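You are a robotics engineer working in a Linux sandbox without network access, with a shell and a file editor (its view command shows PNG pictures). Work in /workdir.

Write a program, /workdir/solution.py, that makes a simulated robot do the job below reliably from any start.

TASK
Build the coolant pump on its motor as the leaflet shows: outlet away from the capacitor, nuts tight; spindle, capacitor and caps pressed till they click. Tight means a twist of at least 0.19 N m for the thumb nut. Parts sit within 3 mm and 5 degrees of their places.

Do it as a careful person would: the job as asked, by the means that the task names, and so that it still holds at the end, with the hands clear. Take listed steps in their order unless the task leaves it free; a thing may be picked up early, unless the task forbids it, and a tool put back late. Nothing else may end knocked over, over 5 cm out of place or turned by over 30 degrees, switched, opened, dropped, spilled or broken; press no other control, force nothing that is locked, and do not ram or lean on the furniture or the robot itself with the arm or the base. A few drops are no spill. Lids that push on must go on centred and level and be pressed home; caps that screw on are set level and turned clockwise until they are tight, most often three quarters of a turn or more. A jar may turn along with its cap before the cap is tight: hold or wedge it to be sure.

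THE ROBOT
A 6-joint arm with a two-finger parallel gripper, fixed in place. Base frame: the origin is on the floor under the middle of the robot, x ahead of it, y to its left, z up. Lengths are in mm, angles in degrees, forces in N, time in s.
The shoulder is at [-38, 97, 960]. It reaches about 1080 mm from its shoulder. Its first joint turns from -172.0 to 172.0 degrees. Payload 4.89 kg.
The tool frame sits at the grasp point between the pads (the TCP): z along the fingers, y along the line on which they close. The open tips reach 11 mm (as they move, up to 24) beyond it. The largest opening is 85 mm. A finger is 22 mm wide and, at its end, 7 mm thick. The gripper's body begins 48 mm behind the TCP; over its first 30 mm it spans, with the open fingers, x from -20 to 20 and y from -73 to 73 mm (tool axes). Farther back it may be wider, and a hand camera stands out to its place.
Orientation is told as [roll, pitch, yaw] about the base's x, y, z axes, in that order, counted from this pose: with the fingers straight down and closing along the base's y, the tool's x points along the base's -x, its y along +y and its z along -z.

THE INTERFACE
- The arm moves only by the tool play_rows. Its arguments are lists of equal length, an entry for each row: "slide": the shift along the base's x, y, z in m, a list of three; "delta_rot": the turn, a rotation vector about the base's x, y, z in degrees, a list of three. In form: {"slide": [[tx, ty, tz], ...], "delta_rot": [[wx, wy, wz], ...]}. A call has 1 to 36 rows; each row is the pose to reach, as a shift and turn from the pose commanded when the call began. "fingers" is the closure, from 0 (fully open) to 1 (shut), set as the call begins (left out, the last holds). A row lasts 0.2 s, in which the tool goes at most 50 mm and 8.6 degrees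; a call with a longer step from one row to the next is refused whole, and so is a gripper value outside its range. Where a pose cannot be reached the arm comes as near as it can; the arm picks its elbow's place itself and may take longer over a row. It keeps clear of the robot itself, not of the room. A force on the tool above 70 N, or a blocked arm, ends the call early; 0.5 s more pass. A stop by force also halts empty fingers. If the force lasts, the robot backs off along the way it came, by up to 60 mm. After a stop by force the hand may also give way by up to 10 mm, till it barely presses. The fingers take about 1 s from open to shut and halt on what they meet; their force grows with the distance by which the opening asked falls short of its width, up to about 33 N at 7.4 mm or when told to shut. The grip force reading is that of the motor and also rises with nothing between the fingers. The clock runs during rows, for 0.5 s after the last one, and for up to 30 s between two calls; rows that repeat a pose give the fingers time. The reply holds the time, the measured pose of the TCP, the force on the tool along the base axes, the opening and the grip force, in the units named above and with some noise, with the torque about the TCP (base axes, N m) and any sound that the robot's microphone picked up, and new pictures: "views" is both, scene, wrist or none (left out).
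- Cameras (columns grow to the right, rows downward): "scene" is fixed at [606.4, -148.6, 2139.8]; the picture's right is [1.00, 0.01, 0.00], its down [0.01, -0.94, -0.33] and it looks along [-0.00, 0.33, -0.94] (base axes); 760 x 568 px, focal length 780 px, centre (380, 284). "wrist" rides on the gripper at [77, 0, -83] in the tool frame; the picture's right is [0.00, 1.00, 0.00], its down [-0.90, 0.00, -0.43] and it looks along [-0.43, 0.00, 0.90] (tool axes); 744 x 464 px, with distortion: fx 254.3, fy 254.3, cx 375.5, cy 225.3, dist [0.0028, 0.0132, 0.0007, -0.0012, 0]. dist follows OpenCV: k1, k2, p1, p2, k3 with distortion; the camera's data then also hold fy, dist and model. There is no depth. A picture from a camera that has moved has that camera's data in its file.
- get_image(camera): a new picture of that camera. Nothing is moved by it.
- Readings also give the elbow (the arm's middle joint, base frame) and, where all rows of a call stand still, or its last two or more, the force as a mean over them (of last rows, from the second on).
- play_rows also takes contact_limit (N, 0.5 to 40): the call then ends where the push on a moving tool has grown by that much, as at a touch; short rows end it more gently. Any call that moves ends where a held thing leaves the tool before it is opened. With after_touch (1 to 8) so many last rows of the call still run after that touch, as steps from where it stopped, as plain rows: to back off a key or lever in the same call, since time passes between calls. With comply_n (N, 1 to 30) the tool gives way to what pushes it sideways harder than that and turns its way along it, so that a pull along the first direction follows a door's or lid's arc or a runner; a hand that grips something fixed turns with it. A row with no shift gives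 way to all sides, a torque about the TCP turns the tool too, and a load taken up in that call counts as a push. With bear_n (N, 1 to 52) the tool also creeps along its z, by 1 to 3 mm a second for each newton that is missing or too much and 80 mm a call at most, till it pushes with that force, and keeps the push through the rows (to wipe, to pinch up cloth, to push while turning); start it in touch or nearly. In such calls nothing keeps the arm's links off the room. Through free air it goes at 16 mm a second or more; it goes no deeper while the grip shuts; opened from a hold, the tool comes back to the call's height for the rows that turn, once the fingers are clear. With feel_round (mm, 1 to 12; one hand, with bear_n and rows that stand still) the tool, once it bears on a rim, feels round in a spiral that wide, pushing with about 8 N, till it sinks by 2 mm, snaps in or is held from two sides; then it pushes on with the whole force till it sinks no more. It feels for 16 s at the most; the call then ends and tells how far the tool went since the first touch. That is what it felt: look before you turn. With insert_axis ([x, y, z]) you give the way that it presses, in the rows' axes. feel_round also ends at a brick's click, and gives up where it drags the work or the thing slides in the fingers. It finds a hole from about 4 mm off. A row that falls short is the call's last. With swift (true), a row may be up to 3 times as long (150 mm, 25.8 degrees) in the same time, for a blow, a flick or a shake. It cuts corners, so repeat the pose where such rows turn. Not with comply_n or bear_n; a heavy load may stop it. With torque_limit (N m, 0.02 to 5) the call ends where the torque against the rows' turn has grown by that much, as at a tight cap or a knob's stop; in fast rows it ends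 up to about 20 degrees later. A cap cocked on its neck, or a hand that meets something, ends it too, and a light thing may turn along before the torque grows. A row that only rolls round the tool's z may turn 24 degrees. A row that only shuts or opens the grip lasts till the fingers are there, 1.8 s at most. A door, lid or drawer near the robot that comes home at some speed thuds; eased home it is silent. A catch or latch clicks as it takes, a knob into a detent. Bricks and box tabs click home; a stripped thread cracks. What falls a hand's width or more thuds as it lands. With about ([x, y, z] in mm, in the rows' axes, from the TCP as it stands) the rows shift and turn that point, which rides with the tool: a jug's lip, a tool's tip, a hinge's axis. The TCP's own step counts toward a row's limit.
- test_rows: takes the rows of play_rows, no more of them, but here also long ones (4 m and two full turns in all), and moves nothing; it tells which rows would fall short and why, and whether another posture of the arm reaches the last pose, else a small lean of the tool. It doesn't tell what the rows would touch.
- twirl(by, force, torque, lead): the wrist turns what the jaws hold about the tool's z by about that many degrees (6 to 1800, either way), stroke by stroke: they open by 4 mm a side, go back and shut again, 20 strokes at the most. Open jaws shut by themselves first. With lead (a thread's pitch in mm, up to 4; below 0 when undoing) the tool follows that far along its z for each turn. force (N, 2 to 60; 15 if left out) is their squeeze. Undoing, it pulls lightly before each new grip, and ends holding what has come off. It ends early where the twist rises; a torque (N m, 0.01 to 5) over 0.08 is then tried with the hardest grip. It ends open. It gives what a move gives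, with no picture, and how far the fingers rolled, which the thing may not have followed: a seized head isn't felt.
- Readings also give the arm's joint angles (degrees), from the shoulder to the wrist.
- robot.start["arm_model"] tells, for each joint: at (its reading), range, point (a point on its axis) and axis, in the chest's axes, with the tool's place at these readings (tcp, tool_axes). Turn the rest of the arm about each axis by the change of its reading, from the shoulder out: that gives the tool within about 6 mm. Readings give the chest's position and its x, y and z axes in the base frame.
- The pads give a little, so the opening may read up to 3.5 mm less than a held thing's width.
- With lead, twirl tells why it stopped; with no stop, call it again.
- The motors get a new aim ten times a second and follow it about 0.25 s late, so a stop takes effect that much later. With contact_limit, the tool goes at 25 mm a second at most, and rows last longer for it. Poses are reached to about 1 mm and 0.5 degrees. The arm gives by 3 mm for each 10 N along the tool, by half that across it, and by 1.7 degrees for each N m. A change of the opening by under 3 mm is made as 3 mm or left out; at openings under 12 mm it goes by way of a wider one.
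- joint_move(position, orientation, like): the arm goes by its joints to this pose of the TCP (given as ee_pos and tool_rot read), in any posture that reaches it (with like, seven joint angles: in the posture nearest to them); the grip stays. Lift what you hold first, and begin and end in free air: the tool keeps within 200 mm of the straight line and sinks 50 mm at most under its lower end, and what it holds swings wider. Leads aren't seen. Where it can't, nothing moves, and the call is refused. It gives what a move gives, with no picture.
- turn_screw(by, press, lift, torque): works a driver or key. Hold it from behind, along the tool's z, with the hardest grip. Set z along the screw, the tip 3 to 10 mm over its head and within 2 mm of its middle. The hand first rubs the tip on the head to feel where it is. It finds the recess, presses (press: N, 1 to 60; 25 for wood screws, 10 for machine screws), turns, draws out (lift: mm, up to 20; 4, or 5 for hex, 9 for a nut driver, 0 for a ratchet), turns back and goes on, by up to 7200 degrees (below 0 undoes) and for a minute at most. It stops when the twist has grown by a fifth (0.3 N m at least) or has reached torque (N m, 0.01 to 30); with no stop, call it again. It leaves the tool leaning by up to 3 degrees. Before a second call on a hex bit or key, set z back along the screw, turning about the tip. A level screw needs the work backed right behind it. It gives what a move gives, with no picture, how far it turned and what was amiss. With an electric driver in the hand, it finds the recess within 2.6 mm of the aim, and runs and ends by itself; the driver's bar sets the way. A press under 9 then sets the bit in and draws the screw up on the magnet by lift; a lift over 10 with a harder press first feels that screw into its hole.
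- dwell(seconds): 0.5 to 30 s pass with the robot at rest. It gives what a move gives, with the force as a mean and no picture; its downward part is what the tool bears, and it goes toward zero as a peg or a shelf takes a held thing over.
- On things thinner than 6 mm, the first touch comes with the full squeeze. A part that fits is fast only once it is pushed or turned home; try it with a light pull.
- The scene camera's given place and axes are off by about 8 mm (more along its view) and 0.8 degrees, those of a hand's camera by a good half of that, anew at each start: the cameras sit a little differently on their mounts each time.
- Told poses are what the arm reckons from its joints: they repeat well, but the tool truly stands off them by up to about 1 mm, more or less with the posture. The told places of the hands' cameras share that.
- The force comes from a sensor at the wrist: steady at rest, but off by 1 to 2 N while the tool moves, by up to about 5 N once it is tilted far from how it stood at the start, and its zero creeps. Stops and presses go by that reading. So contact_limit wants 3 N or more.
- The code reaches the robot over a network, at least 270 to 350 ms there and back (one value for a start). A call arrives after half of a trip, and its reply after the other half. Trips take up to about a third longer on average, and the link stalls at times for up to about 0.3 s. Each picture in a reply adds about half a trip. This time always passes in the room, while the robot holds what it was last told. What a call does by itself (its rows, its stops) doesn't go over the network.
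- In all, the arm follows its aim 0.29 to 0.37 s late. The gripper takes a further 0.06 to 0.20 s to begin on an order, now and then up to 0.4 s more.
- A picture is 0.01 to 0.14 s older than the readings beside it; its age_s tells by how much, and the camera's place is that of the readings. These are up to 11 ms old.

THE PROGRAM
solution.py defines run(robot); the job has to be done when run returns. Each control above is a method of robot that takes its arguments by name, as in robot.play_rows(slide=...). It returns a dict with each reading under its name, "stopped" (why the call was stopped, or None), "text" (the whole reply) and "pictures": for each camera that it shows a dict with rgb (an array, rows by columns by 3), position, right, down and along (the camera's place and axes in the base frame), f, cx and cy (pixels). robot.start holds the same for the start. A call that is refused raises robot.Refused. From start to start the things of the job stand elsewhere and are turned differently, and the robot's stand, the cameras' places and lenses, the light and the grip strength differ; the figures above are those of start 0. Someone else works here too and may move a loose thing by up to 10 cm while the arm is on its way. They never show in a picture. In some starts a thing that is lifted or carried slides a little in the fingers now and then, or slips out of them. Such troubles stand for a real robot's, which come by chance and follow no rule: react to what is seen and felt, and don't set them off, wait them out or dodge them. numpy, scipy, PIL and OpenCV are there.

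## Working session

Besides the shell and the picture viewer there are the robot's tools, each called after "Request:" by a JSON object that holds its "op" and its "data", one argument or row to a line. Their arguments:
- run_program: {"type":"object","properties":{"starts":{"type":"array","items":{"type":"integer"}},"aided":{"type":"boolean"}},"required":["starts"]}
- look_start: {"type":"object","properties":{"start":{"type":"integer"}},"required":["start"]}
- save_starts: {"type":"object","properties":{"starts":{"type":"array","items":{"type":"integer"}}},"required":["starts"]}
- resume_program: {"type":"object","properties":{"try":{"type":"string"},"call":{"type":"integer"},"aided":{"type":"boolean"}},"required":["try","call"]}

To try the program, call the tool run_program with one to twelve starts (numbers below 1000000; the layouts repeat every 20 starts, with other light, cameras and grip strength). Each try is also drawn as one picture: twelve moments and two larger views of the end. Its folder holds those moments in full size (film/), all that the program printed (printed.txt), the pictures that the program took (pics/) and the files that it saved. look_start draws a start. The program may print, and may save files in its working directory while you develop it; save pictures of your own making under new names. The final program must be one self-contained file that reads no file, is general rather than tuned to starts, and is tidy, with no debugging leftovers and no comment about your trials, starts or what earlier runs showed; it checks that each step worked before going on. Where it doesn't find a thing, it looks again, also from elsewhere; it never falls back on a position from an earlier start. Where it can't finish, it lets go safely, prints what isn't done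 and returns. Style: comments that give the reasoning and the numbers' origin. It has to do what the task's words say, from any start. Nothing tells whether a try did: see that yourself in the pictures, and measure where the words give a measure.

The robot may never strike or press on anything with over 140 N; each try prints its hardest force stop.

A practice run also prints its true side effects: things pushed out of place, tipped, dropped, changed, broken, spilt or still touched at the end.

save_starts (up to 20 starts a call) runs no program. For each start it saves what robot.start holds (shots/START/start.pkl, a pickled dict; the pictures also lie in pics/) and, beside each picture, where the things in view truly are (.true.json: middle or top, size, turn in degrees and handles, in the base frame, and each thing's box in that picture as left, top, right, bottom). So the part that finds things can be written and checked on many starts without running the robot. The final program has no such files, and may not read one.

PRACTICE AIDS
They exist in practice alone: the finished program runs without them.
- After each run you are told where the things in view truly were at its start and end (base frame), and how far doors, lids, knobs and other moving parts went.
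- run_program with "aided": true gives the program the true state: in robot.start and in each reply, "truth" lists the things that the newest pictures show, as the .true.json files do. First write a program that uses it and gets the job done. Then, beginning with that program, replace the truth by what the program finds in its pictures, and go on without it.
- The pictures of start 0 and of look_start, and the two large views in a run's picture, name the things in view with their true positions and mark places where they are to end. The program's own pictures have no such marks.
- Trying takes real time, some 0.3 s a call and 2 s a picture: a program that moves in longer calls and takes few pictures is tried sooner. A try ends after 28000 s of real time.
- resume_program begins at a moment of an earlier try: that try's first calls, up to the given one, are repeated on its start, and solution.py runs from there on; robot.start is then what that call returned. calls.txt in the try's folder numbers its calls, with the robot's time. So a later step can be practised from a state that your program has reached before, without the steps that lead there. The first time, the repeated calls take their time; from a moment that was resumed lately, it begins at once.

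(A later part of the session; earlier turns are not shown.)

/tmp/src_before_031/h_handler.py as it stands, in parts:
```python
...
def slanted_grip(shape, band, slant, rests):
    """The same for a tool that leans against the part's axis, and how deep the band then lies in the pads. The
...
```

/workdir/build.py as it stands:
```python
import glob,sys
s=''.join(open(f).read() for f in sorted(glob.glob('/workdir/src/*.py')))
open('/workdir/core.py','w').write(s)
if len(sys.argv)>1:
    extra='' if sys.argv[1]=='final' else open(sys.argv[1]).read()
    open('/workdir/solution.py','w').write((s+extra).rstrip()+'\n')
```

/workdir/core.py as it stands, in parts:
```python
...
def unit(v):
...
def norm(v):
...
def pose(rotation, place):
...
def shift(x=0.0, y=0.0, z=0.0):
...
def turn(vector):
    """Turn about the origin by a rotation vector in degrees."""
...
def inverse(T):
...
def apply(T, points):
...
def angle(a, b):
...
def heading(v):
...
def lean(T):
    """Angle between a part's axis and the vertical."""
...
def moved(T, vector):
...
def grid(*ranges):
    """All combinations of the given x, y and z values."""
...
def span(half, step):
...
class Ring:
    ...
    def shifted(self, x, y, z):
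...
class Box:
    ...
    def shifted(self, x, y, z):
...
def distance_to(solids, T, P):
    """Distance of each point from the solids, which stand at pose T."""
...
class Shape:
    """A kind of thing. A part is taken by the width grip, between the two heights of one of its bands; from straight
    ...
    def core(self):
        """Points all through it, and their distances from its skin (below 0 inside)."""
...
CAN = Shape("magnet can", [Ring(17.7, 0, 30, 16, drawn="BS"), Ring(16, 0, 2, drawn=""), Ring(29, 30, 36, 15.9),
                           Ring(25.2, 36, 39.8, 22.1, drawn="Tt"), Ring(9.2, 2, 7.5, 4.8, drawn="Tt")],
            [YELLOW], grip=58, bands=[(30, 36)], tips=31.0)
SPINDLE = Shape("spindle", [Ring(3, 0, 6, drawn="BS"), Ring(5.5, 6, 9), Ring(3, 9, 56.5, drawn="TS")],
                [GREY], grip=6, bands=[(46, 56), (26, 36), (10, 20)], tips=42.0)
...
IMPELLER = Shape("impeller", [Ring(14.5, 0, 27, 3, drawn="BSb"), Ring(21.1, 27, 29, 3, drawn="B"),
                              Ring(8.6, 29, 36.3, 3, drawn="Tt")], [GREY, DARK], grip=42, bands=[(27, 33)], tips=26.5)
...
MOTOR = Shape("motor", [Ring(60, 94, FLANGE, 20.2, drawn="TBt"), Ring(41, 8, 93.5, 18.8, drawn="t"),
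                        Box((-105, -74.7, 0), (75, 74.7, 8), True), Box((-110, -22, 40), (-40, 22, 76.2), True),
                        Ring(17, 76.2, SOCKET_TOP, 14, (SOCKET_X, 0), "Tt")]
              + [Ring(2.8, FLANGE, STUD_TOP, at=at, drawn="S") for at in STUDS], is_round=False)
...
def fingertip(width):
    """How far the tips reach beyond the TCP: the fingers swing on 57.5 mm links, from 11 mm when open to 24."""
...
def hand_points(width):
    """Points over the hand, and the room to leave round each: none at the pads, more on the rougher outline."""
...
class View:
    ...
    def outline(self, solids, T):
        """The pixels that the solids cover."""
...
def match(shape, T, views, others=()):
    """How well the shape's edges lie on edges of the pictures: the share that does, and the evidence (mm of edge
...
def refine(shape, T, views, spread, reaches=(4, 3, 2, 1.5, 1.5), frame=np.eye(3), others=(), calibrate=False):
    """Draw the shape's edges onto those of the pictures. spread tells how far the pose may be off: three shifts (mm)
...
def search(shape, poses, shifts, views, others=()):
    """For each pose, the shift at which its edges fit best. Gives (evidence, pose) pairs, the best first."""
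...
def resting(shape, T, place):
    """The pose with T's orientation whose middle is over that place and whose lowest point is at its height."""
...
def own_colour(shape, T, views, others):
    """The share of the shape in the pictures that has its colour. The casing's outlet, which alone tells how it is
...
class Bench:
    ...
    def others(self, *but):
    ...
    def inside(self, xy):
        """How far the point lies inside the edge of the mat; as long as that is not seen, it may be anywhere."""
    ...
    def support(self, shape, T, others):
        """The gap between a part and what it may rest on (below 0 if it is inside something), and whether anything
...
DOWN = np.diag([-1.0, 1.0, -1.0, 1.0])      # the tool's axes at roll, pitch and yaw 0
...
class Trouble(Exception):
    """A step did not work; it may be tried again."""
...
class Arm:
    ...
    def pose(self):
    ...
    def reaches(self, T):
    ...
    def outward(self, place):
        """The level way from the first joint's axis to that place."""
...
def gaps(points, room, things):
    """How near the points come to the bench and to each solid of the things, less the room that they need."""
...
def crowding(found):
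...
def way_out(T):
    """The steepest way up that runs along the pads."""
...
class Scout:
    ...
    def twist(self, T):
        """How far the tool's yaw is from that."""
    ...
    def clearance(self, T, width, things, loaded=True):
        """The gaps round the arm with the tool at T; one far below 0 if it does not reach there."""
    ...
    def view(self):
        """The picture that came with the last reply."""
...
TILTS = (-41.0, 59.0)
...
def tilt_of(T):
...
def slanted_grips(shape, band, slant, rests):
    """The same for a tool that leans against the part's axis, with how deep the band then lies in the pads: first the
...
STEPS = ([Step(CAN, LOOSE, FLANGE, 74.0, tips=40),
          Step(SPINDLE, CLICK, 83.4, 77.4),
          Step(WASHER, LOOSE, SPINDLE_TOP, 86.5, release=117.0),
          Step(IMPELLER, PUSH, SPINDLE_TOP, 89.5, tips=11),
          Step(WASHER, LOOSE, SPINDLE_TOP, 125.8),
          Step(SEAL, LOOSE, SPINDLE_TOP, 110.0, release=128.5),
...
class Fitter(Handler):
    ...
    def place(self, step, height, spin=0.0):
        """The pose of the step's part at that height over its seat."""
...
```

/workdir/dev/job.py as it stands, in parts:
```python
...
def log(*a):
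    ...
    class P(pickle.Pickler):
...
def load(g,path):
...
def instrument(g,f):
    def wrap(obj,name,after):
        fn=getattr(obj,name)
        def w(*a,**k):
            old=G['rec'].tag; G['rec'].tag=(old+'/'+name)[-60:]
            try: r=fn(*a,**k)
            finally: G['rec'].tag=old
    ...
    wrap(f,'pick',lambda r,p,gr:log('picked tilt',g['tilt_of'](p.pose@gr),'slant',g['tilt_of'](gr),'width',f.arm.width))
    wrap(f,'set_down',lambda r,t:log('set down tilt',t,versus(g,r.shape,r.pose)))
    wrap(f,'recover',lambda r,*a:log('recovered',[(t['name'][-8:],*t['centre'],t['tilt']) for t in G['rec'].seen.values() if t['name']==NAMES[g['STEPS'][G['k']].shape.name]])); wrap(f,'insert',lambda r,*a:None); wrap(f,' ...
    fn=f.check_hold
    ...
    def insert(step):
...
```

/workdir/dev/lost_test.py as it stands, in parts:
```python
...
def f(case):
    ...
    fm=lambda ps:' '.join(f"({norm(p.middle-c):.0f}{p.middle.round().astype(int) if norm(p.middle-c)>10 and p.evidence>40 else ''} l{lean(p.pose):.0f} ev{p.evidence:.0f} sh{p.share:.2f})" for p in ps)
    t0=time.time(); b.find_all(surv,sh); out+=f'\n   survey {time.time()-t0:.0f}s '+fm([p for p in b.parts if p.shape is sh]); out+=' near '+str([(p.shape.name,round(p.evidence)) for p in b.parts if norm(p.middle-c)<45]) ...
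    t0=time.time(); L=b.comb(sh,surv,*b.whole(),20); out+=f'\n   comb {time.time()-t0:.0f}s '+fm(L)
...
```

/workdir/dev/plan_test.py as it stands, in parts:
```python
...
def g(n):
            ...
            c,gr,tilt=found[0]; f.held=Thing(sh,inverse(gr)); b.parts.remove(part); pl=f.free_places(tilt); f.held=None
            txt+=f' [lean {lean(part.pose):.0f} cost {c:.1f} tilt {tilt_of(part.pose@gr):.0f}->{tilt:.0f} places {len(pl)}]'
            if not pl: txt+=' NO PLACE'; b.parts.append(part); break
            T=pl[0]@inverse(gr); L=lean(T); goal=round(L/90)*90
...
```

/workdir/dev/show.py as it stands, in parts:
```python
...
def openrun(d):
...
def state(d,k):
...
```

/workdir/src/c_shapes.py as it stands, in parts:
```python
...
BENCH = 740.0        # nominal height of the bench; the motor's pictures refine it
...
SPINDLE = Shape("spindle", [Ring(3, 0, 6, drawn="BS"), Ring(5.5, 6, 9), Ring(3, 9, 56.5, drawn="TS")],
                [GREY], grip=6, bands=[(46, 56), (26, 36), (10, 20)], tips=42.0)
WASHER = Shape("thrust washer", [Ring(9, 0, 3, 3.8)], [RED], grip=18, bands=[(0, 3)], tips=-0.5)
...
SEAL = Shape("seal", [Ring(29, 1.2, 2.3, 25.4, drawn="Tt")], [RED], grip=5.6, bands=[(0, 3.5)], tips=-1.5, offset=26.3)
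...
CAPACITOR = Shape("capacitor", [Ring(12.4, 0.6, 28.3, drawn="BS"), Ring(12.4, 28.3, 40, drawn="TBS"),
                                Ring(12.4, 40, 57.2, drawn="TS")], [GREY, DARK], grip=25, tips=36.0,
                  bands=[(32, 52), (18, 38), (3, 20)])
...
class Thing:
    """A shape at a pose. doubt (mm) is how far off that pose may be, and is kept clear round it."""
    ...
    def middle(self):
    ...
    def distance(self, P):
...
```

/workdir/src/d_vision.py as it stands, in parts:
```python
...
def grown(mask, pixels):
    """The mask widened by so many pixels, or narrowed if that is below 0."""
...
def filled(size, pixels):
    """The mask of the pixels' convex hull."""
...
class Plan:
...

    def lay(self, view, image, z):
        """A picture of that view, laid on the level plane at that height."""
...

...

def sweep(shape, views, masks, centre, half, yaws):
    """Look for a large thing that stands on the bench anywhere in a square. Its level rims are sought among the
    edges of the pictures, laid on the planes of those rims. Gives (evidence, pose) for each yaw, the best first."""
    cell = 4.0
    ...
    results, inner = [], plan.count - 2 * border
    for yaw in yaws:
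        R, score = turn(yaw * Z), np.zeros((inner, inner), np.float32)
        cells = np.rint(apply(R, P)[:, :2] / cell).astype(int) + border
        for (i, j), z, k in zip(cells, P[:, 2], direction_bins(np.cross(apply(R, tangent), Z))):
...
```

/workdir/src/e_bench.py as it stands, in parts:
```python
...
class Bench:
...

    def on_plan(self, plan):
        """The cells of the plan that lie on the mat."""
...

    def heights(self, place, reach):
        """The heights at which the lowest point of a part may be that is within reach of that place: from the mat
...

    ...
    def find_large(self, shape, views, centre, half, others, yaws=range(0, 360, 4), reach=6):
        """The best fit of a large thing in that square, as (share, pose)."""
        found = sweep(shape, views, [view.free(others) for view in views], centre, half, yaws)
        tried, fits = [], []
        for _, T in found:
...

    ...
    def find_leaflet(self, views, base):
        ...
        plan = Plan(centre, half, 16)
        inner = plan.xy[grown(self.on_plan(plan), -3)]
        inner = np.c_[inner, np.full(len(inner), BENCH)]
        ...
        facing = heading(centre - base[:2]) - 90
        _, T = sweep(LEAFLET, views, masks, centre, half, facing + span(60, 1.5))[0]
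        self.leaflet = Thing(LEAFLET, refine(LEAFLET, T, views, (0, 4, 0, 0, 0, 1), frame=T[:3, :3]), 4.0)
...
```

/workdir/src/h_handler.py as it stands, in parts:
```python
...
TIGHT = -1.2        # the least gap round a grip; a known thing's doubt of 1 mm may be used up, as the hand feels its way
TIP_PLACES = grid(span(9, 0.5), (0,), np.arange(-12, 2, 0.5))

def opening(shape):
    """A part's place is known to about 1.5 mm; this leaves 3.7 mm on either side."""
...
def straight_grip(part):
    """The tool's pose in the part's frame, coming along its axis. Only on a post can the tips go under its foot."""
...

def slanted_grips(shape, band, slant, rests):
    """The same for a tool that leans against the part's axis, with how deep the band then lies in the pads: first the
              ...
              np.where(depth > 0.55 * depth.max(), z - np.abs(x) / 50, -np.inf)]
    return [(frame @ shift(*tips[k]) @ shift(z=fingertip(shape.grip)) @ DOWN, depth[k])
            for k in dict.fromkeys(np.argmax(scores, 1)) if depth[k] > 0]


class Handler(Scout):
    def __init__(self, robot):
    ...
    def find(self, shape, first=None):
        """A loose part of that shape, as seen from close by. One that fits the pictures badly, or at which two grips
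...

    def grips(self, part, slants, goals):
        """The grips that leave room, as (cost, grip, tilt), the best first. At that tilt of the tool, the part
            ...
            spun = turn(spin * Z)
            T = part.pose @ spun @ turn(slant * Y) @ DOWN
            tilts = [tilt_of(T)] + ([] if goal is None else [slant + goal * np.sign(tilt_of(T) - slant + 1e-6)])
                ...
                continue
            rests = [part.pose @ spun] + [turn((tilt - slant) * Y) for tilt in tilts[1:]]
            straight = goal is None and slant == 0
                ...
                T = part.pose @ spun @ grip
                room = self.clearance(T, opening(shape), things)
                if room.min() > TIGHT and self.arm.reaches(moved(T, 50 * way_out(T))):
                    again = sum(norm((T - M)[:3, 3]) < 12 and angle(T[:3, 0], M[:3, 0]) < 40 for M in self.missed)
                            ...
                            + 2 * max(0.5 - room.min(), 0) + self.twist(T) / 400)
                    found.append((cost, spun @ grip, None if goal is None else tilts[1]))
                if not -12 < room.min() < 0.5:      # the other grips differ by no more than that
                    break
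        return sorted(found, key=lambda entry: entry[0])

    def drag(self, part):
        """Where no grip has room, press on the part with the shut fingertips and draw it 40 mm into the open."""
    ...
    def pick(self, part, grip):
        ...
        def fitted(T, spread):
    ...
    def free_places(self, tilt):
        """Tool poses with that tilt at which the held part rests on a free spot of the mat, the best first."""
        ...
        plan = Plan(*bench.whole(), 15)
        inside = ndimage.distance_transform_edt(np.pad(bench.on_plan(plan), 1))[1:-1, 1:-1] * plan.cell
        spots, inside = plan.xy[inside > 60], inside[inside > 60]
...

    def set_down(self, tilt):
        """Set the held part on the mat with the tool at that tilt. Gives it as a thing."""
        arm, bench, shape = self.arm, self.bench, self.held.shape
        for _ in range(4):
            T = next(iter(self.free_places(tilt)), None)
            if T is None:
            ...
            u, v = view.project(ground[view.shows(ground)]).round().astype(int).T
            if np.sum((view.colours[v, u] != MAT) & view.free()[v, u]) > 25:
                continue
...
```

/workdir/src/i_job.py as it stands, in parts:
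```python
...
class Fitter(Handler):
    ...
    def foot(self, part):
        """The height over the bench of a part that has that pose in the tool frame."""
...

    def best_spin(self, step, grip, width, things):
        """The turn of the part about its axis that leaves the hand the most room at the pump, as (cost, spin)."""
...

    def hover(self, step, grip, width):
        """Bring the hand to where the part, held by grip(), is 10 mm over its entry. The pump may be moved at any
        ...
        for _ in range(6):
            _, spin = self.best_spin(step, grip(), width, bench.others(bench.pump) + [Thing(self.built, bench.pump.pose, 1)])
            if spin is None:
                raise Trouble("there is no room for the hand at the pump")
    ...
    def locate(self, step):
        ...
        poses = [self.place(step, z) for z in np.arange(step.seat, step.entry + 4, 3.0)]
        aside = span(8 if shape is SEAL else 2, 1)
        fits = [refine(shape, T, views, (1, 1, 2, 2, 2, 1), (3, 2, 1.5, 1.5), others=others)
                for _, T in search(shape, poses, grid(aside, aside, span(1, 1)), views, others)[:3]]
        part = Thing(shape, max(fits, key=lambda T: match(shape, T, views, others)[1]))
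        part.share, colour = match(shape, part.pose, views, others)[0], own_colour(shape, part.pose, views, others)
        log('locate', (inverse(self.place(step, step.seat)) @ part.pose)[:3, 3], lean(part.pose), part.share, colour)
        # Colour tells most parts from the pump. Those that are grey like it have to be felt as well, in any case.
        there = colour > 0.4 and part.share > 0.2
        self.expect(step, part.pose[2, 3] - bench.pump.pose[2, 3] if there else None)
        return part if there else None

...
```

```bash
cd /workdir && cat > dev/t50.py <<'EOF'
from dev.show import *
import types
def fitter(d,k):
    n=int(d.split('start')[-1]); R,lens,L=openrun(d); b,st=state(d,k)
    f=Fitter(types.SimpleNamespace(start=pickle.load(open(f'shots/{n%20}/start.pkl','rb')))); f.bench=b; f.lens=lens; f.built=b.pump.shape; f.calibrated=True
    return f
if __name__=='__main__':
    f=fitter('031_start64',1); step=STEPS[1]; b=f.bench
    lying=resting(SPINDLE,turn(93*Y),np.array([300,300,740.]))
    for slant in (-55,-50,-45,-40,-35,-30,-20,20,30,35,40,45,50,55):
        for spin in (0,180):
            spun=turn(spin*Z); T=lying@spun@turn(slant*Y)@DOWN
            if TILTS[0]<=tilt_of(T)<=TILTS[1]+8:
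                for grip,depth in slanted_grips(SPINDLE,SPINDLE.bands[0],slant,[lying@spun])[:1]:
                    o=[]
                    for s in range(0,360,90):
                        low=f.place(step,step.release+3,s)@grip; pts,room=hand_points(13)
                        o.append(gaps(apply(low,pts),room,[b.pump]).min())
                    pts,room=hand_points(13); W=apply(lying@spun@grip,pts)
                    print(slant,'tilt',round(tilt_of(T)),'depth %.1f'%depth,'grip',apply(grip,[0,0,fingertip(6)]),'pump gaps',np.array(o),'mat gap other than pads %.1f'%(W[room>0,2]-room[room>0]-740).min(),[f.arm.reaches(f.place(step,80,s)@grip) for s in range(0,360,90)])
EOF
python3 -m dev.t50
```

```text
-55 tilt 38 depth 0.4 grip [-3.11  0.   42.19] pump gaps [-4.45 -4.45 -4.45 -4.45] mat gap other than pads 6.4 [True, True, False, True]
-50 tilt 43 depth 0.3 grip [-3.87  0.   42.5 ] pump gaps [-4.92 -4.92 -4.92 -4.92] mat gap other than pads 6.2 [True, True, True, True]
-45 tilt 48 depth 0.3 grip [-4.6   0.   44.28] pump gaps [-5.13 -5.13 -5.13 -5.13] mat gap other than pads 5.9 [True, True, True, True]
-40 tilt 53 depth 0.3 grip [-5.23  0.   44.  ] pump gaps [-4.54 -4.54 -4.54 -4.54] mat gap other than pads 5.6 [True, True, True, True]
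-35 tilt 58 depth 0.4 grip [-5.82  0.   44.49] pump gaps [-4.18 -4.18 -4.18 -4.18] mat gap other than pads 5.3 [True, True, True, True]
-30 tilt 63 depth 0.5 grip [-6.29  0.   43.9 ] pump gaps [-5.1 -5.1 -5.1 -5.1] mat gap other than pads 4.9 [True, True, True, True]
55 tilt -38 depth 0.4 grip [ 3.11  0.   42.19] pump gaps [-4.45 -4.45 -4.45 -4.45] mat gap other than pads 6.4 [True, True, True, True]
```

```bash
cd /workdir && cat > /tmp/e3.py <<'EOF'
import sys; sys.path.insert(0,'/workdir')
from dev.ed import *
sub('src/c_shapes.py',"bands=[(46, 56), (26, 36), (10, 20)]","bands=[(46, 56), (32, 42), (18, 28)]")
p='src/h_handler.py'
sub(p,'''TIP_PLACES = grid''','''# The leans at which a part may be set down, and what each costs. From 12 and 100 degrees it tips over by itself.
RESTS = {0: 0.0, 12: 0.8, 90: 5.0, 100: 5.7, 180: 10.0}
# The spindle does not stay standing, and lying on the mat it cannot be taken steeply enough to go between the studs.
# So it is leant on the edge of a board, which it then crosses 34 mm from its foot.
RAMP = 74
SPINDLE_RESTS = {RAMP: 0.0, 93: 7.0}
TIP_PLACES = grid''')
sub(p,'''    return [(frame @ shift(*tips[k]) @ shift(z=fingertip(shape.grip)) @ DOWN, depth[k])
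            for k in dict.fromkeys(np.argmax(scores, 1)) if depth[k] > 0]
''','''    found = [(frame @ shift(*tips[k]) @ shift(z=fingertip(shape.grip)) @ DOWN, depth[k])
             for k in dict.fromkeys(np.argmax(scores, 1)) if depth[k] > 0]
    shut = hand_points(round(shape.grip))[0]        # the hand must not meet the part anywhere else
    return [entry for entry in found if distance_to(shape.solids, inverse(entry[0]), shut).min() > -1]
''')
cut(p,"    def grips(self","            T = part.pose @ spun @ turn(slant",'''    def grips(self, part, slants, goal=None):
        """The grips that leave room, as (cost, grip, tilt), the best first. At that tilt of the tool, the part
        leans by the goal; with no goal it is not set down."""
        things, shape, found = self.bench.others(part), part.shape, []
        level_spin = heading(apply(inverse(pose(part.pose[:3, :3], 0)), Z))
        bands = shape.bands[:1 if goal in (None, RAMP) else None]
        for spin, slant, band in itertools.product(level_spin + np.arange(0, 360, 12), slants, bands):
            spun = turn(spin * Z)
''')
cut(p,"                room = self.clearance(T, opening(shape), things)\n                if room.min() > TIGHT","                    found.append((cost, spun @ grip",'''                room = self.clearance(T, opening(shape), things, loaded=False)
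                if room.min() > TIGHT and self.arm.reaches(moved(T, 50 * way_out(T))):
                    again = sum(norm((T - M)[:3, 3]) < 12 and angle(T[:3, 0], M[:3, 0]) < 40 for M in self.missed)
                    cost = (crowding(room) + 2 * max(0.5 - room.min(), 0) + (5 - depth) / 2 + 3 * max(1.5 - depth, 0)
                            + 4 * abs(T[2, 1]) + sum(max(tilt / most for most in TILTS) ** 4 for tilt in tilts)
                            + (slant / 50) ** 2 * (goal is None or shape is not SPINDLE) + 2 * again
                            + self.twist(T) / 400)
''')
sub(p,'''    def set_down(self, tilt):
        """Set the held part on the mat with the tool at that tilt. Gives it as a thing."""''','''    def ramps(self, tilt):
        """The same for the spindle that is to lean on a board, with room for the grip that takes it from there."""
        held, things, found = self.held, self.bench.others(), []
        for board in self.bench.boards:
            corners = apply(board.pose, board.shape.solids[0].corners()[[0, 2, 6, 4]])
            for (a, b), k in itertools.product(zip(corners, np.roll(corners, 1, 0)), np.linspace(0.1, 0.9, 7)):
                inward, T = unit(board.pose[:3, 3] - (a + b) / 2), turn(tilt * Y) @ DOWN
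                T = turn((heading(inward) - heading((T @ held.pose)[:3, 2])) * Z) @ T
                part = Thing(SPINDLE, resting(SPINDLE, T @ held.pose, a + k * (b - a) - 5 * inward))
                T, spot = part.pose @ inverse(held.pose), part.pose[:3, 3]
                room = self.clearance(T, opening(SPINDLE), things, loaded=False)
                free = min(thing.distance(apply(part.pose, SPINDLE.hull)).min() for thing in things if thing is not board)
                if room.min() > 0 and free > 12 and self.bench.inside(spot) > 40 and self.arm.reaches(moved(T, 50 * Z)):
                    found += [(cost + crowding(room) + norm(spot - self.arm.aim[:3, 3]) / 400, T)
                              for cost, *_ in self.grips(part, (-25, 25))[:1]]
        return [T for _, T in sorted(found, key=lambda entry: entry[0])]

    def set_down(self, tilt, goal=None):
        """Set the held part on the mat with the tool at that tilt. Gives it as a thing."""''')
sub(p,"T = next(iter(self.free_places(tilt)), None)","T = next(iter((self.ramps if goal == RAMP else self.free_places)(tilt)), None)")
sub(p,"& view.free()[v, u]) > 25","& view.free(bench.boards)[v, u]) > 25")
p='src/i_job.py'
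cut(p,"    def best_spin(self","    def hover(self",'''    def best_spin(self, step, grip, width, things, least):
        """The turn of the part about its axis that leaves the hand the most room at the pump, as (cost, spin)."""
        found = [(np.inf, None)]
        for spin in range(0, 360, 15) if step.shape.is_round or not width else (0,):
            low, high = (self.place(step, z, spin) @ grip for z in (step.release + 3, self.ceiling - BENCH + 45))
            room = self.clearance(low, width, things, loaded=False)
            if room.min() > least and self.arm.reaches(high):
                found.append((crowding(room) + 2 * max(-room.min(), 0) + self.twist(low) / 400, spin))
        return min(found, key=lambda entry: entry[0])

    def direct_grip(self, step, part):
        """The best grip with which the part can go straight to the pump, as (cost, grip). The two long parts can
        be fitted with a slanted one."""
        things, width = self.bench.others(part), opening(part.shape)
        found = self.grips(part, span({SPINDLE: 30, CAPACITOR: 55}.get(part.shape, 0), 5))
        return min([(cost + self.best_spin(step, grip, width, things, 0)[0], grip) for cost, grip, _ in found[:8]],
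                   key=lambda entry: entry[0], default=(np.inf, None))

    def fetch(self, step):
        """Get the part into the hand so that it can be fitted. One that lies on its side, upside down, cramped or
        at the end of the arm's reach is first set down better, turned by a right angle at a time."""
        part = None
        for moves in range(6):
            part = self.find(step.shape, part)
            cost, grip = self.direct_grip(step, part)
            # A grip costs about 1 for each thing that the fingers come close to, and 3 for a slant.
            found = [(cost - 3, grip, None, None)]
            rests = SPINDLE_RESTS if step.shape is SPINDLE else {k: c for k, c in RESTS.items() if k < lean(part.pose) + 45}
            for goal, extra in rests.items() if cost > 4.5 + 2 * moves else ():
                if extra < min(entry[0] for entry in found):
                    found += [(c + extra, *rest, goal) for c, *rest in self.grips(part, span(180, 5), goal)[:1]]
            cost, grip, tilt, goal = min(found, key=lambda entry: entry[0])
            if cost == np.inf:
                self.drag(part)
                continue
            self.pick(part, grip)
            if goal is None:
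                return
            part = self.set_down(tilt, goal)
        raise Trouble(f"the {step.shape.name} could not be set upright")

''')
sub(p,'''            _, spin = self.best_spin(step, grip(), width, bench.others(bench.pump) + [Thing(self.built, bench.pump.pose, 1)])
''','''            things = bench.others(bench.pump) + [Thing(self.built, bench.pump.pose, 1)]
            _, spin = self.best_spin(step, grip(), width, things, -1.5)
''')
cut(p,"        aside = span(8 if shape is SEAL","        part.share, colour =",'''        aside = span(8 if shape is SEAL else 2, 1)
        poses = [T for _, T in search(shape, poses, grid(aside, aside, span(1, 1)), views, others)[:3]]
        if shape is SEAL:       # the can under it has edges just like its own, so it is sought by its colour too
            poses.append(max((moved(self.place(step, step.seat + z), (x, y, 0))
                              for x, y, z in grid(span(10, 2), span(10, 2), (0, 3, 7))),
                             key=lambda T: own_colour(shape, T, views, others)))
        poses += [refine(shape, T, views, (1, 1, 2, 2, 2, 1), (3, 2, 1.5, 1.5), others=others) for T in poses]
        part = Thing(shape, max(poses, key=lambda T: match(shape, T, views, others)[1] + (shape is SEAL)
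                                * 500 * own_colour(shape, T, views, others)))
''')
sub('dev/job.py',"wrap(f,'set_down',lambda r,t:log('set down tilt',t,","wrap(f,'set_down',lambda r,t,goal=None:log('set down tilt',t,goal,")
EOF
python3 /tmp/e3.py && python3 build.py && cat > dev/t51.py <<'EOF'
from dev.t50 import *
import time,multiprocessing as mp
def choose(f,step,part,moves):
    cost,grip=f.direct_grip(step,part); found=[(cost-3,grip,None,None)]; c0=cost
    rests = SPINDLE_RESTS if step.shape is SPINDLE else {k: c for k, c in RESTS.items() if k < lean(part.pose) + 45}
    for goal,extra in rests.items() if cost>4.5+2*moves else ():
        if extra<min(e[0] for e in found): found+=[(c+extra,*r,goal) for c,*r in f.grips(part,span(180,5),goal)[:1]]
    return c0,min(found,key=lambda e:e[0])
def chain(f,step,T):
    b=f.bench; sh=step.shape; txt=''; t0=time.time()
    for moves in range(5):
        part=Thing(sh,T,1.); b.parts.append(part)
        c0,(c,grip,tilt,goal)=choose(f,step,part,moves); b.parts.remove(part)
        if c==np.inf: txt+=' NO GRIP'; break
        txt+=f' [lean {lean(T):.0f} direct {c0:.1f} -> goal {goal} cost {c:.1f} tilt {tilt_of(T@grip):.0f} slant {tilt_of(grip):.0f}'
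        if goal is None: txt+=']'; break
        f.held=Thing(sh,inverse(grip)); f.arm.aim=moved(T@grip,45*Z); pl=(f.ramps if goal==RAMP else f.free_places)(tilt); f.held=None
        txt+=f' places {len(pl)}]'
        if not pl: txt+=' NO PLACE'; break
        T=pl[0]@inverse(grip)
    return txt+f' {time.time()-t0:.0f}s'
def g(d):
    cv2.setNumThreads(1); f=fitter(d,1); step=STEPS[1]; b=f.bench; b.parts=[p for p in b.parts if p.shape is not SPINDLE]; rng=np.random.default_rng(1); out=[]
    while len(out)<3:
        c=np.r_[b.pump.middle[:2]+rng.uniform(-250,250,2),740]; T=resting(SPINDLE,turn(rng.uniform(0,360)*Z)@turn(93*Y),c)
        if b.inside(c)>30 and min(t.distance(apply(T,SPINDLE.hull)).min() for t in b.others())>1: out.append(f'{d[-2:]} {c[:2].round()}'+chain(f,step,T))
    for ln in (25,47):
        T=b.pump.pose@turn(rng.uniform(0,360)*Z)@shift(-(2 if ln==25 else 12),0,82 if ln==25 else 84)@turn(ln*Y); out.append(f'{d[-2:]} in can'+chain(f,step,T))
    return out
if __name__=='__main__':
    with mp.Pool(2) as P:
        for o in P.imap(g,['031_start%d'%s for s in (64,65,66,67)]): print('\n'.join(o),flush=True)
EOF
time python3 -m dev.t51
```

```text
64 [616. 411.] NO GRIP 1s
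64 [429. 274.] [lean 93 direct inf -> goal 74 cost 2.6 tilt 2 slant 95 places 0] NO PLACE 2s
64 [304. 338.] [lean 93 direct inf -> goal 74 cost 2.5 tilt 2 slant 95 places 0] NO PLACE 2s
64 in can [lean 25 direct 2.3 -> goal None cost -0.7 tilt 5 slant 30] 6s
64 in can [lean 47 direct 11.5 -> goal None cost 8.5 tilt 49 slant 5] 9s
65 [452. 545.] [lean 93 direct inf -> goal 74 cost 4.5 tilt 3 slant -90 places 0] NO PLACE 2s
65 [610. 274.] [lean 93 direct inf -> goal 74 cost 2.6 tilt 2 slant 95 places 0] NO PLACE 2s
65 [677. 432.] [lean 93 direct inf -> goal 74 cost 2.4 tilt 2 slant 95 places 0] NO PLACE 2s
65 in can [lean 25 direct 2.3 -> goal None cost -0.7 tilt 5 slant 30] 6s
65 in can [lean 47 direct inf -> goal 74 cost 5.5 tilt -8 slant -55 places 0] NO PLACE 5s
66 [857. 407.] [lean 93 direct inf -> goal 74 cost 6.9 tilt -18 slant 75 places 0] NO PLACE 2s
66 [547. 645.] [lean 93 direct inf -> goal 74 cost 5.9 tilt -2 slant -95 places 0] NO PLACE 2s
66 [609. 318.] [lean 93 direct inf -> goal 74 cost 2.6 tilt 2 slant 95 places 0] NO PLACE 2s
66 in can [lean 25 direct 2.3 -> goal None cost -0.7 tilt -5 slant -30] 6s
66 in can [lean 47 direct 11.4 -> goal None cost 8.4 tilt 49 slant 5] 9s
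67 [543. 771.] [lean 93 direct inf -> goal 74 cost 3.2 tilt -7 slant -100 places 0] NO PLACE 2s
67 [388. 427.] [lean 93 direct inf -> goal 74 cost 2.5 tilt 2 slant 95 places 0] NO PLACE 2s
67 [545. 354.] [lean 93 direct inf -> goal 93 cost 19.0 tilt -13 slant 80 places 8] [lean 93 direct inf -> goal 74 cost 2.5 tilt 2 slant 95 places 0] NO PLACE 5s
67 in can [lean 25 direct 2.2 -> goal None cost -0.8 tilt 5 slant 30] 6s
67 in can [lean 47 direct inf -> goal 74 cost 4.5 tilt 3 slant 50 places 0] NO PLACE 4s
real	0m41.772s
user	1m16.887s
sys	0m3.275s
```

```bash
cd /workdir && cat > dev/t52.py <<'EOF'
from dev.t51 import *
f=fitter('031_start64',1); step=STEPS[1]; b=f.bench; b.parts=[p for p in b.parts if p.shape is not SPINDLE]
T=resting(SPINDLE,turn(93*Y),np.array([429,274,740.])); part=Thing(SPINDLE,T,1.)
c,grip,tilt=f.grips(part,span(180,5),RAMP)[0]; held=Thing(SPINDLE,inverse(grip)); things=b.others(); print('tips',apply(grip,[0,0,fingertip(6)]),tilt)
board=b.boards[1]
corners = apply(board.pose, board.shape.solids[0].corners()[[0, 2, 6, 4]])
for (a, e), k in itertools.product(zip(corners, np.roll(corners, 1, 0)), (0.5,)):
    inward, T = unit(board.pose[:3, 3] - (a + e) / 2), turn(tilt * Y) @ DOWN
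    T = turn((heading(inward) - heading((T @ held.pose)[:3, 2])) * Z) @ T
    part = Thing(SPINDLE, resting(SPINDLE, T @ held.pose, a + k * (e - a) - 5 * inward))
    T=part.pose@inverse(held.pose)
    print(lean(part.pose),'gap to board',board.distance(apply(part.pose,SPINDLE.core[0])).min()+1,f.clearance(T,13.4,things).min(),min(t.distance(apply(part.pose, SPINDLE.hull)).min() for t in things if t is not board),b.inside(part.pose[:3,3]),len(f.grips(part,(-25,25))))
    spun=turn(heading(apply(inverse(pose(part.pose[:3, :3], 0)), Z))*Z)
    for sl in (25,):
        for g_,d in slanted_grips(SPINDLE,SPINDLE.bands[0],sl,[part.pose@spun]): print('   ',sl,round(tilt_of(part.pose@spun@g_)),'%.1f'%d,apply(g_,[0,0,fingertip(6)]),f.clearance(part.pose@spun@g_,13.4,things).min())
    spun=spun@turn(180*Z)
    for sl in (-25,):
        for g_,d in slanted_grips(SPINDLE,SPINDLE.bands[0],sl,[part.pose@spun]): print('   ',sl,round(tilt_of(part.pose@spun@g_)),'%.1f'%d,apply(g_,[0,0,fingertip(6)]),f.clearance(part.pose@spun@g_,13.4,things).min())
EOF
python3 -m dev.t52 | head -24
```

```text
tips [-1.24  0.   54.84] 41.0
74.0 gap to board 0.751264290654118 -1000.0 149.0098008796375 -104.53197439332116 0
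    25 -49 5.0 [-4.01  0.   42.39] -7.586584504153166
    25 -49 5.0 [-0.39  0.   40.7 ] -9.406181519407369
    25 -49 4.9 [-7.88  0.   44.75] -9.90833254351412
    25 -49 2.9 [-1.48  0.   47.83] -8.488665668678095
    -25 49 5.0 [ 4.01  0.   42.39] -5.672418113298363
    -25 49 4.9 [ 7.88  0.   44.75] -5.736921487475229
    -25 49 5.0 [ 0.39  0.   40.7 ] -4.919965527221166
    -25 49 2.9 [ 1.48  0.   47.83] -4.002449676491892
74.0 gap to board 0.7512642465174104 -1000.0 294.3329030065749 -246.4809741078091 0
    25 -49 5.0 [-4.01  0.   42.39] -1000.0
    25 -49 5.0 [-0.39  0.   40.7 ] -1000.0
    25 -49 4.9 [-7.88  0.   44.75] -1000.0
    25 -49 2.9 [-1.48  0.   47.83] -1000.0
    -25 49 5.0 [ 4.01  0.   42.39] -5.672418163351836
    -25 49 4.9 [ 7.88  0.   44.75] -5.736921320029751
    -25 49 5.0 [ 0.39  0.   40.7 ] -4.919965552308668
    -25 49 2.9 [ 1.48  0.   47.83] -4.002449735713185
73.99999999999999 gap to board 0.751264297578049 1.6212882450508914 220.95738433651312 -104.11891639612627 0
    25 -49 5.0 [-4.01  0.   42.39] -1000.0
    25 -49 5.0 [-0.39  0.   40.7 ] -1000.0
    25 -49 4.9 [-7.88  0.   44.75] -1000.0
    25 -49 2.9 [-1.48  0.   47.83] -1000.0
```

```bash
cd /workdir && cat > dev/t53.py <<'EOF'
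from dev.t51 import *
for s in (64,65,66,67):
    b,_=state(f'031_start{s}',1); print(s,[(x.shape.name,x.pose[:2,3].round(),round(heading(x.pose[:3,0])),round(b.inside(x.pose[:3,3]))) for x in b.boards], b.outline[::3,0].round().astype(int).tolist())
EOF
python3 -m dev.t53
```

```text
64 [('parts board', array([267., 583.]), -49, 233), ('second board', array([117., 256.]), 45, -104)] [[1160, 328], [480, 1048], [-152, 696], [680, -152], [784, -72]]
65 [('parts board', array([293., 477.]), -50, 177), ('second board', array([679., 158.]), -44, 225)] [[1248, 280], [392, 1104], [-80, 600], [760, -224]]
66 [('parts board', array([381., 614.]), -33, 183), ('second board', array([770., 276.]), -45, 219)] [[1208, 240], [1072, 600], [632, 1040], [400, 1104], [840, -104], [880, -104]]
67 [('parts board', array([345., 703.]), -49, 220), ('second board', array([751., 347.]), -29, 256)] [[1272, 472], [344, 1184], [-48, 784], [808, -40], [1272, 424]]
```

View /workdir/shots/4/pics/000_scene.png

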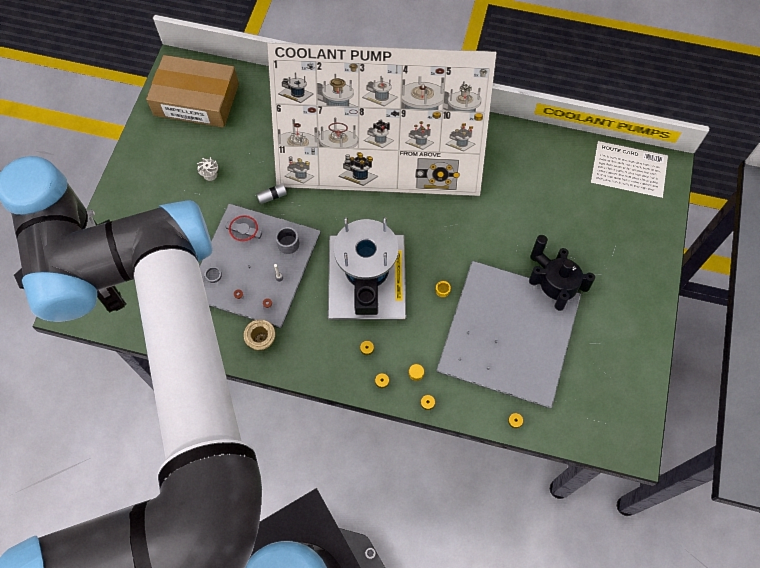

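```bash
cd /workdir && cat > /tmp/e4.py <<'EOF'
import sys; sys.path.insert(0,'/workdir')
from dev.ed import *
p='src/d_vision.py'
sub(p,"def sweep(shape, views, masks, centre, half, yaws):","def sweep(shape, views, masks, centre, half, yaws, mat):")
sub(p,'''    """Look for a large thing that stands on the bench anywhere in a square. Its level rims are sought among the
    edges of the pictures, laid on the planes of those rims. Gives (evidence, pose) for each yaw, the best first."""''',
'''    """Look for a large thing in a square, well inside the mat's outline. Its level rims are sought among the edges
    of the pictures, laid on the planes of those rims. Gives (evidence, pose) for each yaw, the best first."""''')
sub(p,'''    for yaw in yaws:
        R, score = turn(yaw * Z), np.zeros((inner, inner), np.float32)
''','''    off_mat = ~grown(plan.within(mat), -12)[border:-border, border:-border]
    for yaw in yaws:
        R, score = turn(yaw * Z), off_mat * np.float32(-1e3)
''')
sub(p,'''    def lay(self, view''','''    def within(self, outline):
        """The cells inside a convex outline."""
        return filled((self.count,) * 2, (outline[:, 0] - self.corner) / self.cell)

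    def lay(self, view''')
p='src/e_bench.py'
cut(p,"    def on_plan(self","    def heights(self","")
s=open(p).read().replace("self.on_plan(plan)","plan.within(self.outline)"); open(p,'w').write(s)
sub(p,"centre, half, yaws)\n        tried","centre, half, yaws, self.outline)\n        tried")
sub(p,"facing + span(60, 1.5))[0]","facing + span(60, 1.5), self.outline)[0]")
p='src/h_handler.py'
sub(p,"bench.on_plan(plan)","plan.within(bench.outline)")
sub(p,"TIP_PLACES = grid(span(9, 0.5), (0,), np.arange(-12, 2, 0.5))","TIP_PLACES = grid(span(9, 1.5), (0,), np.arange(-9, 3, 0.5))       # of the pads' ends, from the middle of a band")
cut(p,"def slanted_grips(","class Handler",'''def slanted_grip(part, spun, band, slant, rest, things):
    """The same for a tool that leans against the part's axis, and how deep the band then lies in the pads: as deep as
    the things round it allow, and the ground in the orientation rest, in which it is to be set down. The pads keep
    1.2 mm off those unless the part is thin."""
    shape, tips = part.shape, TIP_PLACES
    frame = spun @ shift(0, shape.offset, np.mean(band)) @ turn(slant * Y)
    line = apply(turn(-slant * Y), np.outer(np.linspace(*band, 7) - np.mean(band), Z)) - tips[:, None]
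    depth = np.minimum(11 - np.abs(line[..., 0]), line[..., 2]).clip(-1, 5).mean(1)
    sides = np.outer((-1, 1), (opening(shape) / 2, opening(shape) / 2 + 7.5)).ravel()
    pads = apply(frame, tips[:, None] + grid(span(11, 5.5), sides, (0, 9))).reshape(-1, 3)
    room = apply(part.pose, pads)[:, 2] - BENCH
    if rest is not None:
        room = np.minimum(room, apply(rest @ inverse(spun), pads)[:, 2] - apply(rest, shape.hull)[:, 2].min())
    for thing in things:
        T = inverse(thing.pose) @ part.pose
        for solid in thing.shape.solids:
            if solid.distance(apply(T, [frame[:3, 3]]))[0] < opening(shape) / 2 + 30:
                room = np.minimum(room, solid.distance(apply(T, pads)) - thing.doubt + 1)
    room = room.reshape(len(tips), -1).min(1)
    depth[room < (-0.1 if shape.thin else 1.2)] = -np.inf
    best = np.argmax(depth + np.minimum(room, 5) / 10 + (tips[:, 2] - np.abs(tips[:, 0])) / 50)
    return frame @ shift(*tips[best]) @ shift(z=fingertip(shape.grip)) @ DOWN, depth[best]


''')
cut(p,"            rests = [part.pose @ spun] +","        return sorted(found, key=lambda entry: entry[0])\n\n    def drag",'''            if goal is None and slant == 0 and lean(part.pose) < 20:
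                grip, depth = spun @ straight_grip(part), 5.0
            else:
                rest = None if goal is None else turn((tilts[1] - slant) * Y)
                grip, depth = slanted_grip(part, spun, band, slant, rest, things)
                if depth <= 0 or distance_to(shape.solids, inverse(grip), hand_points(round(shape.grip))[0]).min() < -1:
                    continue
            T = part.pose @ grip
            room = self.clearance(T, opening(shape), things, loaded=False)
            if room.min() > TIGHT and self.arm.reaches(moved(T, 50 * way_out(T))):
                again = sum(norm((T - M)[:3, 3]) < 12 and angle(T[:3, 0], M[:3, 0]) < 40 for M in self.missed)
                cost = (crowding(room) + 2 * max(0.5 - room.min(), 0) + (5 - depth) / 2 + 3 * max(1.5 - depth, 0)
                        + 4 * abs(T[2, 1]) + sum(max(tilt / most for most in TILTS) ** 4 for tilt in tilts)
                        + (slant / 50) ** 2 * (goal is None or shape is not SPINDLE) + 2 * again + self.twist(T) / 400)
                found.append((cost, grip, None if goal is None else tilts[1]))
''')
EOF
python3 /tmp/e4.py && python3 build.py && sed -i 's/f.arm.aim=moved/f.arm.aim=moved/' dev/t51.py && time python3 -m dev.t51
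```

```text
64 [616. 411.] NO GRIP 2s
64 [429. 274.] [lean 93 direct inf -> goal 74 cost 3.6 tilt 2 slant 95 places 8] [lean 74 direct 6.8 -> goal 74 cost 1.3 tilt -1 slant -75 places 9] [lean 74 direct 6.8 -> goal None cost 3.8 tilt 44 slant -30] 5s
64 [304. 338.] [lean 93 direct inf -> goal 74 cost 3.4 tilt 2 slant 95 places 8] [lean 74 direct 6.8 -> goal 74 cost 1.3 tilt -1 slant -75 places 9] [lean 74 direct 6.8 -> goal None cost 3.8 tilt 44 slant -30] 5s
64 in can [lean 25 direct 3.7 -> goal None cost 0.7 tilt -3 slant 5] 4s
64 in can [lean 47 direct inf -> goal 93 cost 15.4 tilt 18 slant 65 places 11] [lean 93 direct inf -> goal 74 cost 3.5 tilt 2 slant 95 places 8] [lean 74 direct 6.8 -> goal None cost 3.8 tilt 44 slant -30] 6s
65 [452. 545.] [lean 93 direct inf -> goal 74 cost 4.5 tilt -2 slant -95 places 11] [lean 74 direct 6.7 -> goal 74 cost 1.3 tilt -1 slant -75 places 12] [lean 74 direct 6.7 -> goal None cost 3.7 tilt 44 slant -30] 6s
65 [610. 274.] [lean 93 direct inf -> goal 74 cost 3.4 tilt 2 slant 95 places 13] [lean 74 direct 6.5 -> goal 74 cost 1.3 tilt -1 slant -75 places 12] [lean 74 direct 6.5 -> goal None cost 3.5 tilt 54 slant -20] 6s
65 [677. 432.] [lean 93 direct inf -> goal 74 cost 3.3 tilt 2 slant 95 places 13] [lean 74 direct 6.5 -> goal 74 cost 1.3 tilt -1 slant -75 places 12] [lean 74 direct 6.5 -> goal None cost 3.5 tilt 54 slant -20] 6s
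65 in can [lean 25 direct 3.7 -> goal None cost 0.7 tilt -3 slant 5] 4s
65 in can [lean 47 direct inf -> goal 74 cost 9.2 tilt -21 slant -65 places 0] NO PLACE 4s
66 [857. 407.] [lean 93 direct inf -> goal 74 cost 7.2 tilt -23 slant 70 places 12] [lean 74 direct 6.9 -> goal 74 cost 1.4 tilt -1 slant -75 places 13] [lean 74 direct 6.9 -> goal None cost 3.9 tilt 44 slant -30] 9s
66 [547. 645.] [lean 93 direct inf -> goal 74 cost 6.6 tilt -7 slant -100 places 9] [lean 74 direct 7.4 -> goal 74 cost 2.1 tilt 1 slant 75 places 12] [lean 74 direct 6.9 -> goal None cost 3.9 tilt 44 slant -30] 6s
66 [609. 318.] [lean 93 direct inf -> goal 74 cost 3.5 tilt 2 slant 95 places 12] [lean 74 direct 6.9 -> goal 74 cost 1.4 tilt -1 slant -75 places 13] [lean 74 direct 6.9 -> goal None cost 3.9 tilt 44 slant -30] 7s
66 in can [lean 25 direct 3.8 -> goal None cost 0.8 tilt 8 slant -5] 4s
66 in can [lean 47 direct inf -> goal 93 cost 15.5 tilt -18 slant -65 places 5] [lean 93 direct inf -> goal 74 cost 4.6 tilt 13 slant -80 places 14] [lean 74 direct 6.9 -> goal None cost 3.9 tilt 44 slant -30] 7s
67 [543. 771.] [lean 93 direct inf -> goal 74 cost 4.1 tilt -7 slant -100 places 15] [lean 74 direct 6.6 -> goal 74 cost 1.3 tilt -1 slant -75 places 21] [lean 74 direct 6.6 -> goal None cost 3.6 tilt 54 slant -20] 6s
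67 [388. 427.] [lean 93 direct inf -> goal 74 cost 3.4 tilt 2 slant 95 places 16] [lean 74 direct 6.6 -> goal 74 cost 1.3 tilt -1 slant -75 places 21] [lean 74 direct 6.6 -> goal None cost 3.6 tilt 54 slant -20] 6s
67 [545. 354.] [lean 93 direct inf -> goal 93 cost 12.5 tilt -3 slant 90 places 9] [lean 93 direct inf -> goal 74 cost 3.4 tilt 2 slant 95 places 16] [lean 74 direct 6.6 -> goal None cost 3.6 tilt 54 slant -20] 5s
67 in can [lean 25 direct 3.9 -> goal None cost 0.9 tilt -3 slant 5] 4s
67 in can [lean 47 direct inf -> goal 74 cost 9.2 tilt 21 slant 65 places 0] NO PLACE 4s
real	0m57.110s
user	1m46.098s
sys	0m2.731s
```

```bash
cd /workdir && python3 - <<'EOF'
from dev.ed import *
p='src/h_handler.py'
sub(p,"SPINDLE_RESTS = {RAMP: 0.0, 93: 7.0}","SPINDLE_RESTS = {RAMP: 4.0, 93: 10.0}")
sub(p,"T = next(iter((self.ramps if goal == RAMP else self.free_places)(tilt)), None)","T = next(iter(goal == RAMP and self.ramps(tilt) or self.free_places(tilt)), None)")
sub('dev/t51.py',"pl=(f.ramps if goal==RAMP else f.free_places)(tilt)","pl=goal==RAMP and f.ramps(tilt) or f.free_places(tilt)")
sub('dev/t51.py',"        T=pl[0]@inverse(grip)\n","""        T=pl[0]@inverse(grip); L=lean(T)
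        to={12:0,100:90,90:75 if sh is IMPELLER else 69 if sh is CAN else 90}.get(goal,None)
        if goal==RAMP and min(x.distance(apply(T,sh.core[0])).min() for x in b.boards)>2: to=93
        if to is not None: T=resting(sh,turn(unit(np.cross(Z,T[:3,2]))*(to-L))@T,np.r_[apply(T,sh.middle)[:2],740])
""")
sub('dev/t51.py',"txt+=' NO GRIP'; break","txt+=' NO GRIP'+(' (drag ok)' if can_drag(f,part) else ' NO DRAG'); break")
sub('dev/t51.py',"def chain(","""def can_drag(f,part):
    class Ok(Exception): pass
    def stop(*a,**k): raise Ok()
    f.arm.set_fingers=stop
    try: f.drag(part)
    except Ok: return True
    except Trouble: return False
def chain(""")
EOF
python3 build.py; cat > dev/t54.py <<'EOF'
"""planning statistics for parts that lie at random near the pump"""
from dev.t51 import *
LEANS={0:(0,69,180),1:(93,),2:(0,),3:(0,75,180),5:(0,),6:(0,),7:(0,180,62,90),11:(0,90,180),13:(90,)}
def g(a):
    d,k=a; cv2.setNumThreads(1); f=fitter(d,1); step=STEPS[k]; sh=step.shape; b=f.bench; rng=np.random.default_rng(k+int(d[-2:])); out=[]
    b.boards=[x for x in b.boards if b.inside(x.pose[:3,3])>0]
    b.pump.shape=f.built=Shape('pump',MOTOR.solids+[x.shifted(*s.at,s.seat) for s in STEPS[:k] for x in s.shape.solids],is_round=False)
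    b.parts=[p for p in b.parts if p.shape in [s.shape for s in STEPS[k+1:]]]
    while len(out)<6:
        c=np.r_[b.pump.middle[:2]+rng.normal(0,120,2),740]; ln=rng.choice(LEANS[k])
        for z in (0,8,10,76.2,104,None):
            if z is None: break
            T=resting(sh,turn(rng.uniform(0,360)*Z)@turn(ln*Y),c+z*Z)
            if abs(b.support(sh,T,b.large+b.parts)[0])<0.7 and min([t.distance(apply(T,sh.core[0])).min() for t in b.parts+[b.leaflet]])>-2 and (z==0 or min(t.distance([c+z*Z])[0] for t in b.large)<0): break
        if z is not None and b.inside(c)>30: out.append(f'{d[-2:]} {sh.name} {apply(inverse(b.pump.pose),c+z*Z).round()} leaf {b.leaflet.distance([c+5*Z])[0]:.0f} r {norm(f.arm.outward(c)):.0f}'+chain(f,step,T))
    return out
if __name__=='__main__':
    with mp.Pool(2) as P: O=sum(P.map(g,[('031_start%d'%s,k) for s in (64,65,66,67) for k in LEANS],1),[])
    open('v/plan.txt','w').write('\n'.join(O))
    bad=[o for o in O if 'goal None' not in o]; print(len(O),len(bad)); print('\n'.join(o[:230] for o in bad))
EOF
time python3 -m dev.t54
```

```text
216 13
65 spindle [ 201. -219.    0.] leaf 106 r 750 NO GRIP (drag ok) 4s
65 spindle [-76.  39.   8.] leaf 361 r 423 NO GRIP NO DRAG 5s
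65 seal [66. 47.  8.] leaf 219 r 564 NO GRIP NO DRAG 6s
65 thumb nut [-83.  29.   8.] leaf 370 r 415 NO GRIP NO DRAG 3s
66 spindle [107.  39.  -0.] leaf 32 r 862 [lean 93 direct inf -> goal 93 cost 19.1 tilt 7 slant 100 places 10] [lean 93 direct inf -> goal 74 cost 7.4 tilt -3 slant 90 places 11] [lean 93 direct inf -> goal 74 cost 7.4 tilt -3 sla
66 thrust washer [  52. -159.   -0.] leaf 96 r 850 NO GRIP NO DRAG 6s
66 seal [52. 35. -0.] leaf 88 r 807 NO GRIP NO DRAG 5s
66 seal [40. 47. -0.] leaf 99 r 794 NO GRIP NO DRAG 5s
66 seal [-33. -34.  -0.] leaf 175 r 735 NO GRIP NO DRAG 5s
66 seal [19. 27. -0.] leaf 121 r 776 NO GRIP NO DRAG 5s
67 spindle [-122.   33.   -0.] leaf 178 r 776 NO GRIP NO DRAG 4s
67 thrust washer [-75.  16.   8.] leaf 193 r 750 NO GRIP NO DRAG 10s
67 thumb nut [-194.   25.   10.] leaf 188 r 788 NO GRIP NO DRAG 2s
real	9m8.211s
user	17m19.982s
sys	0m8.860s
```

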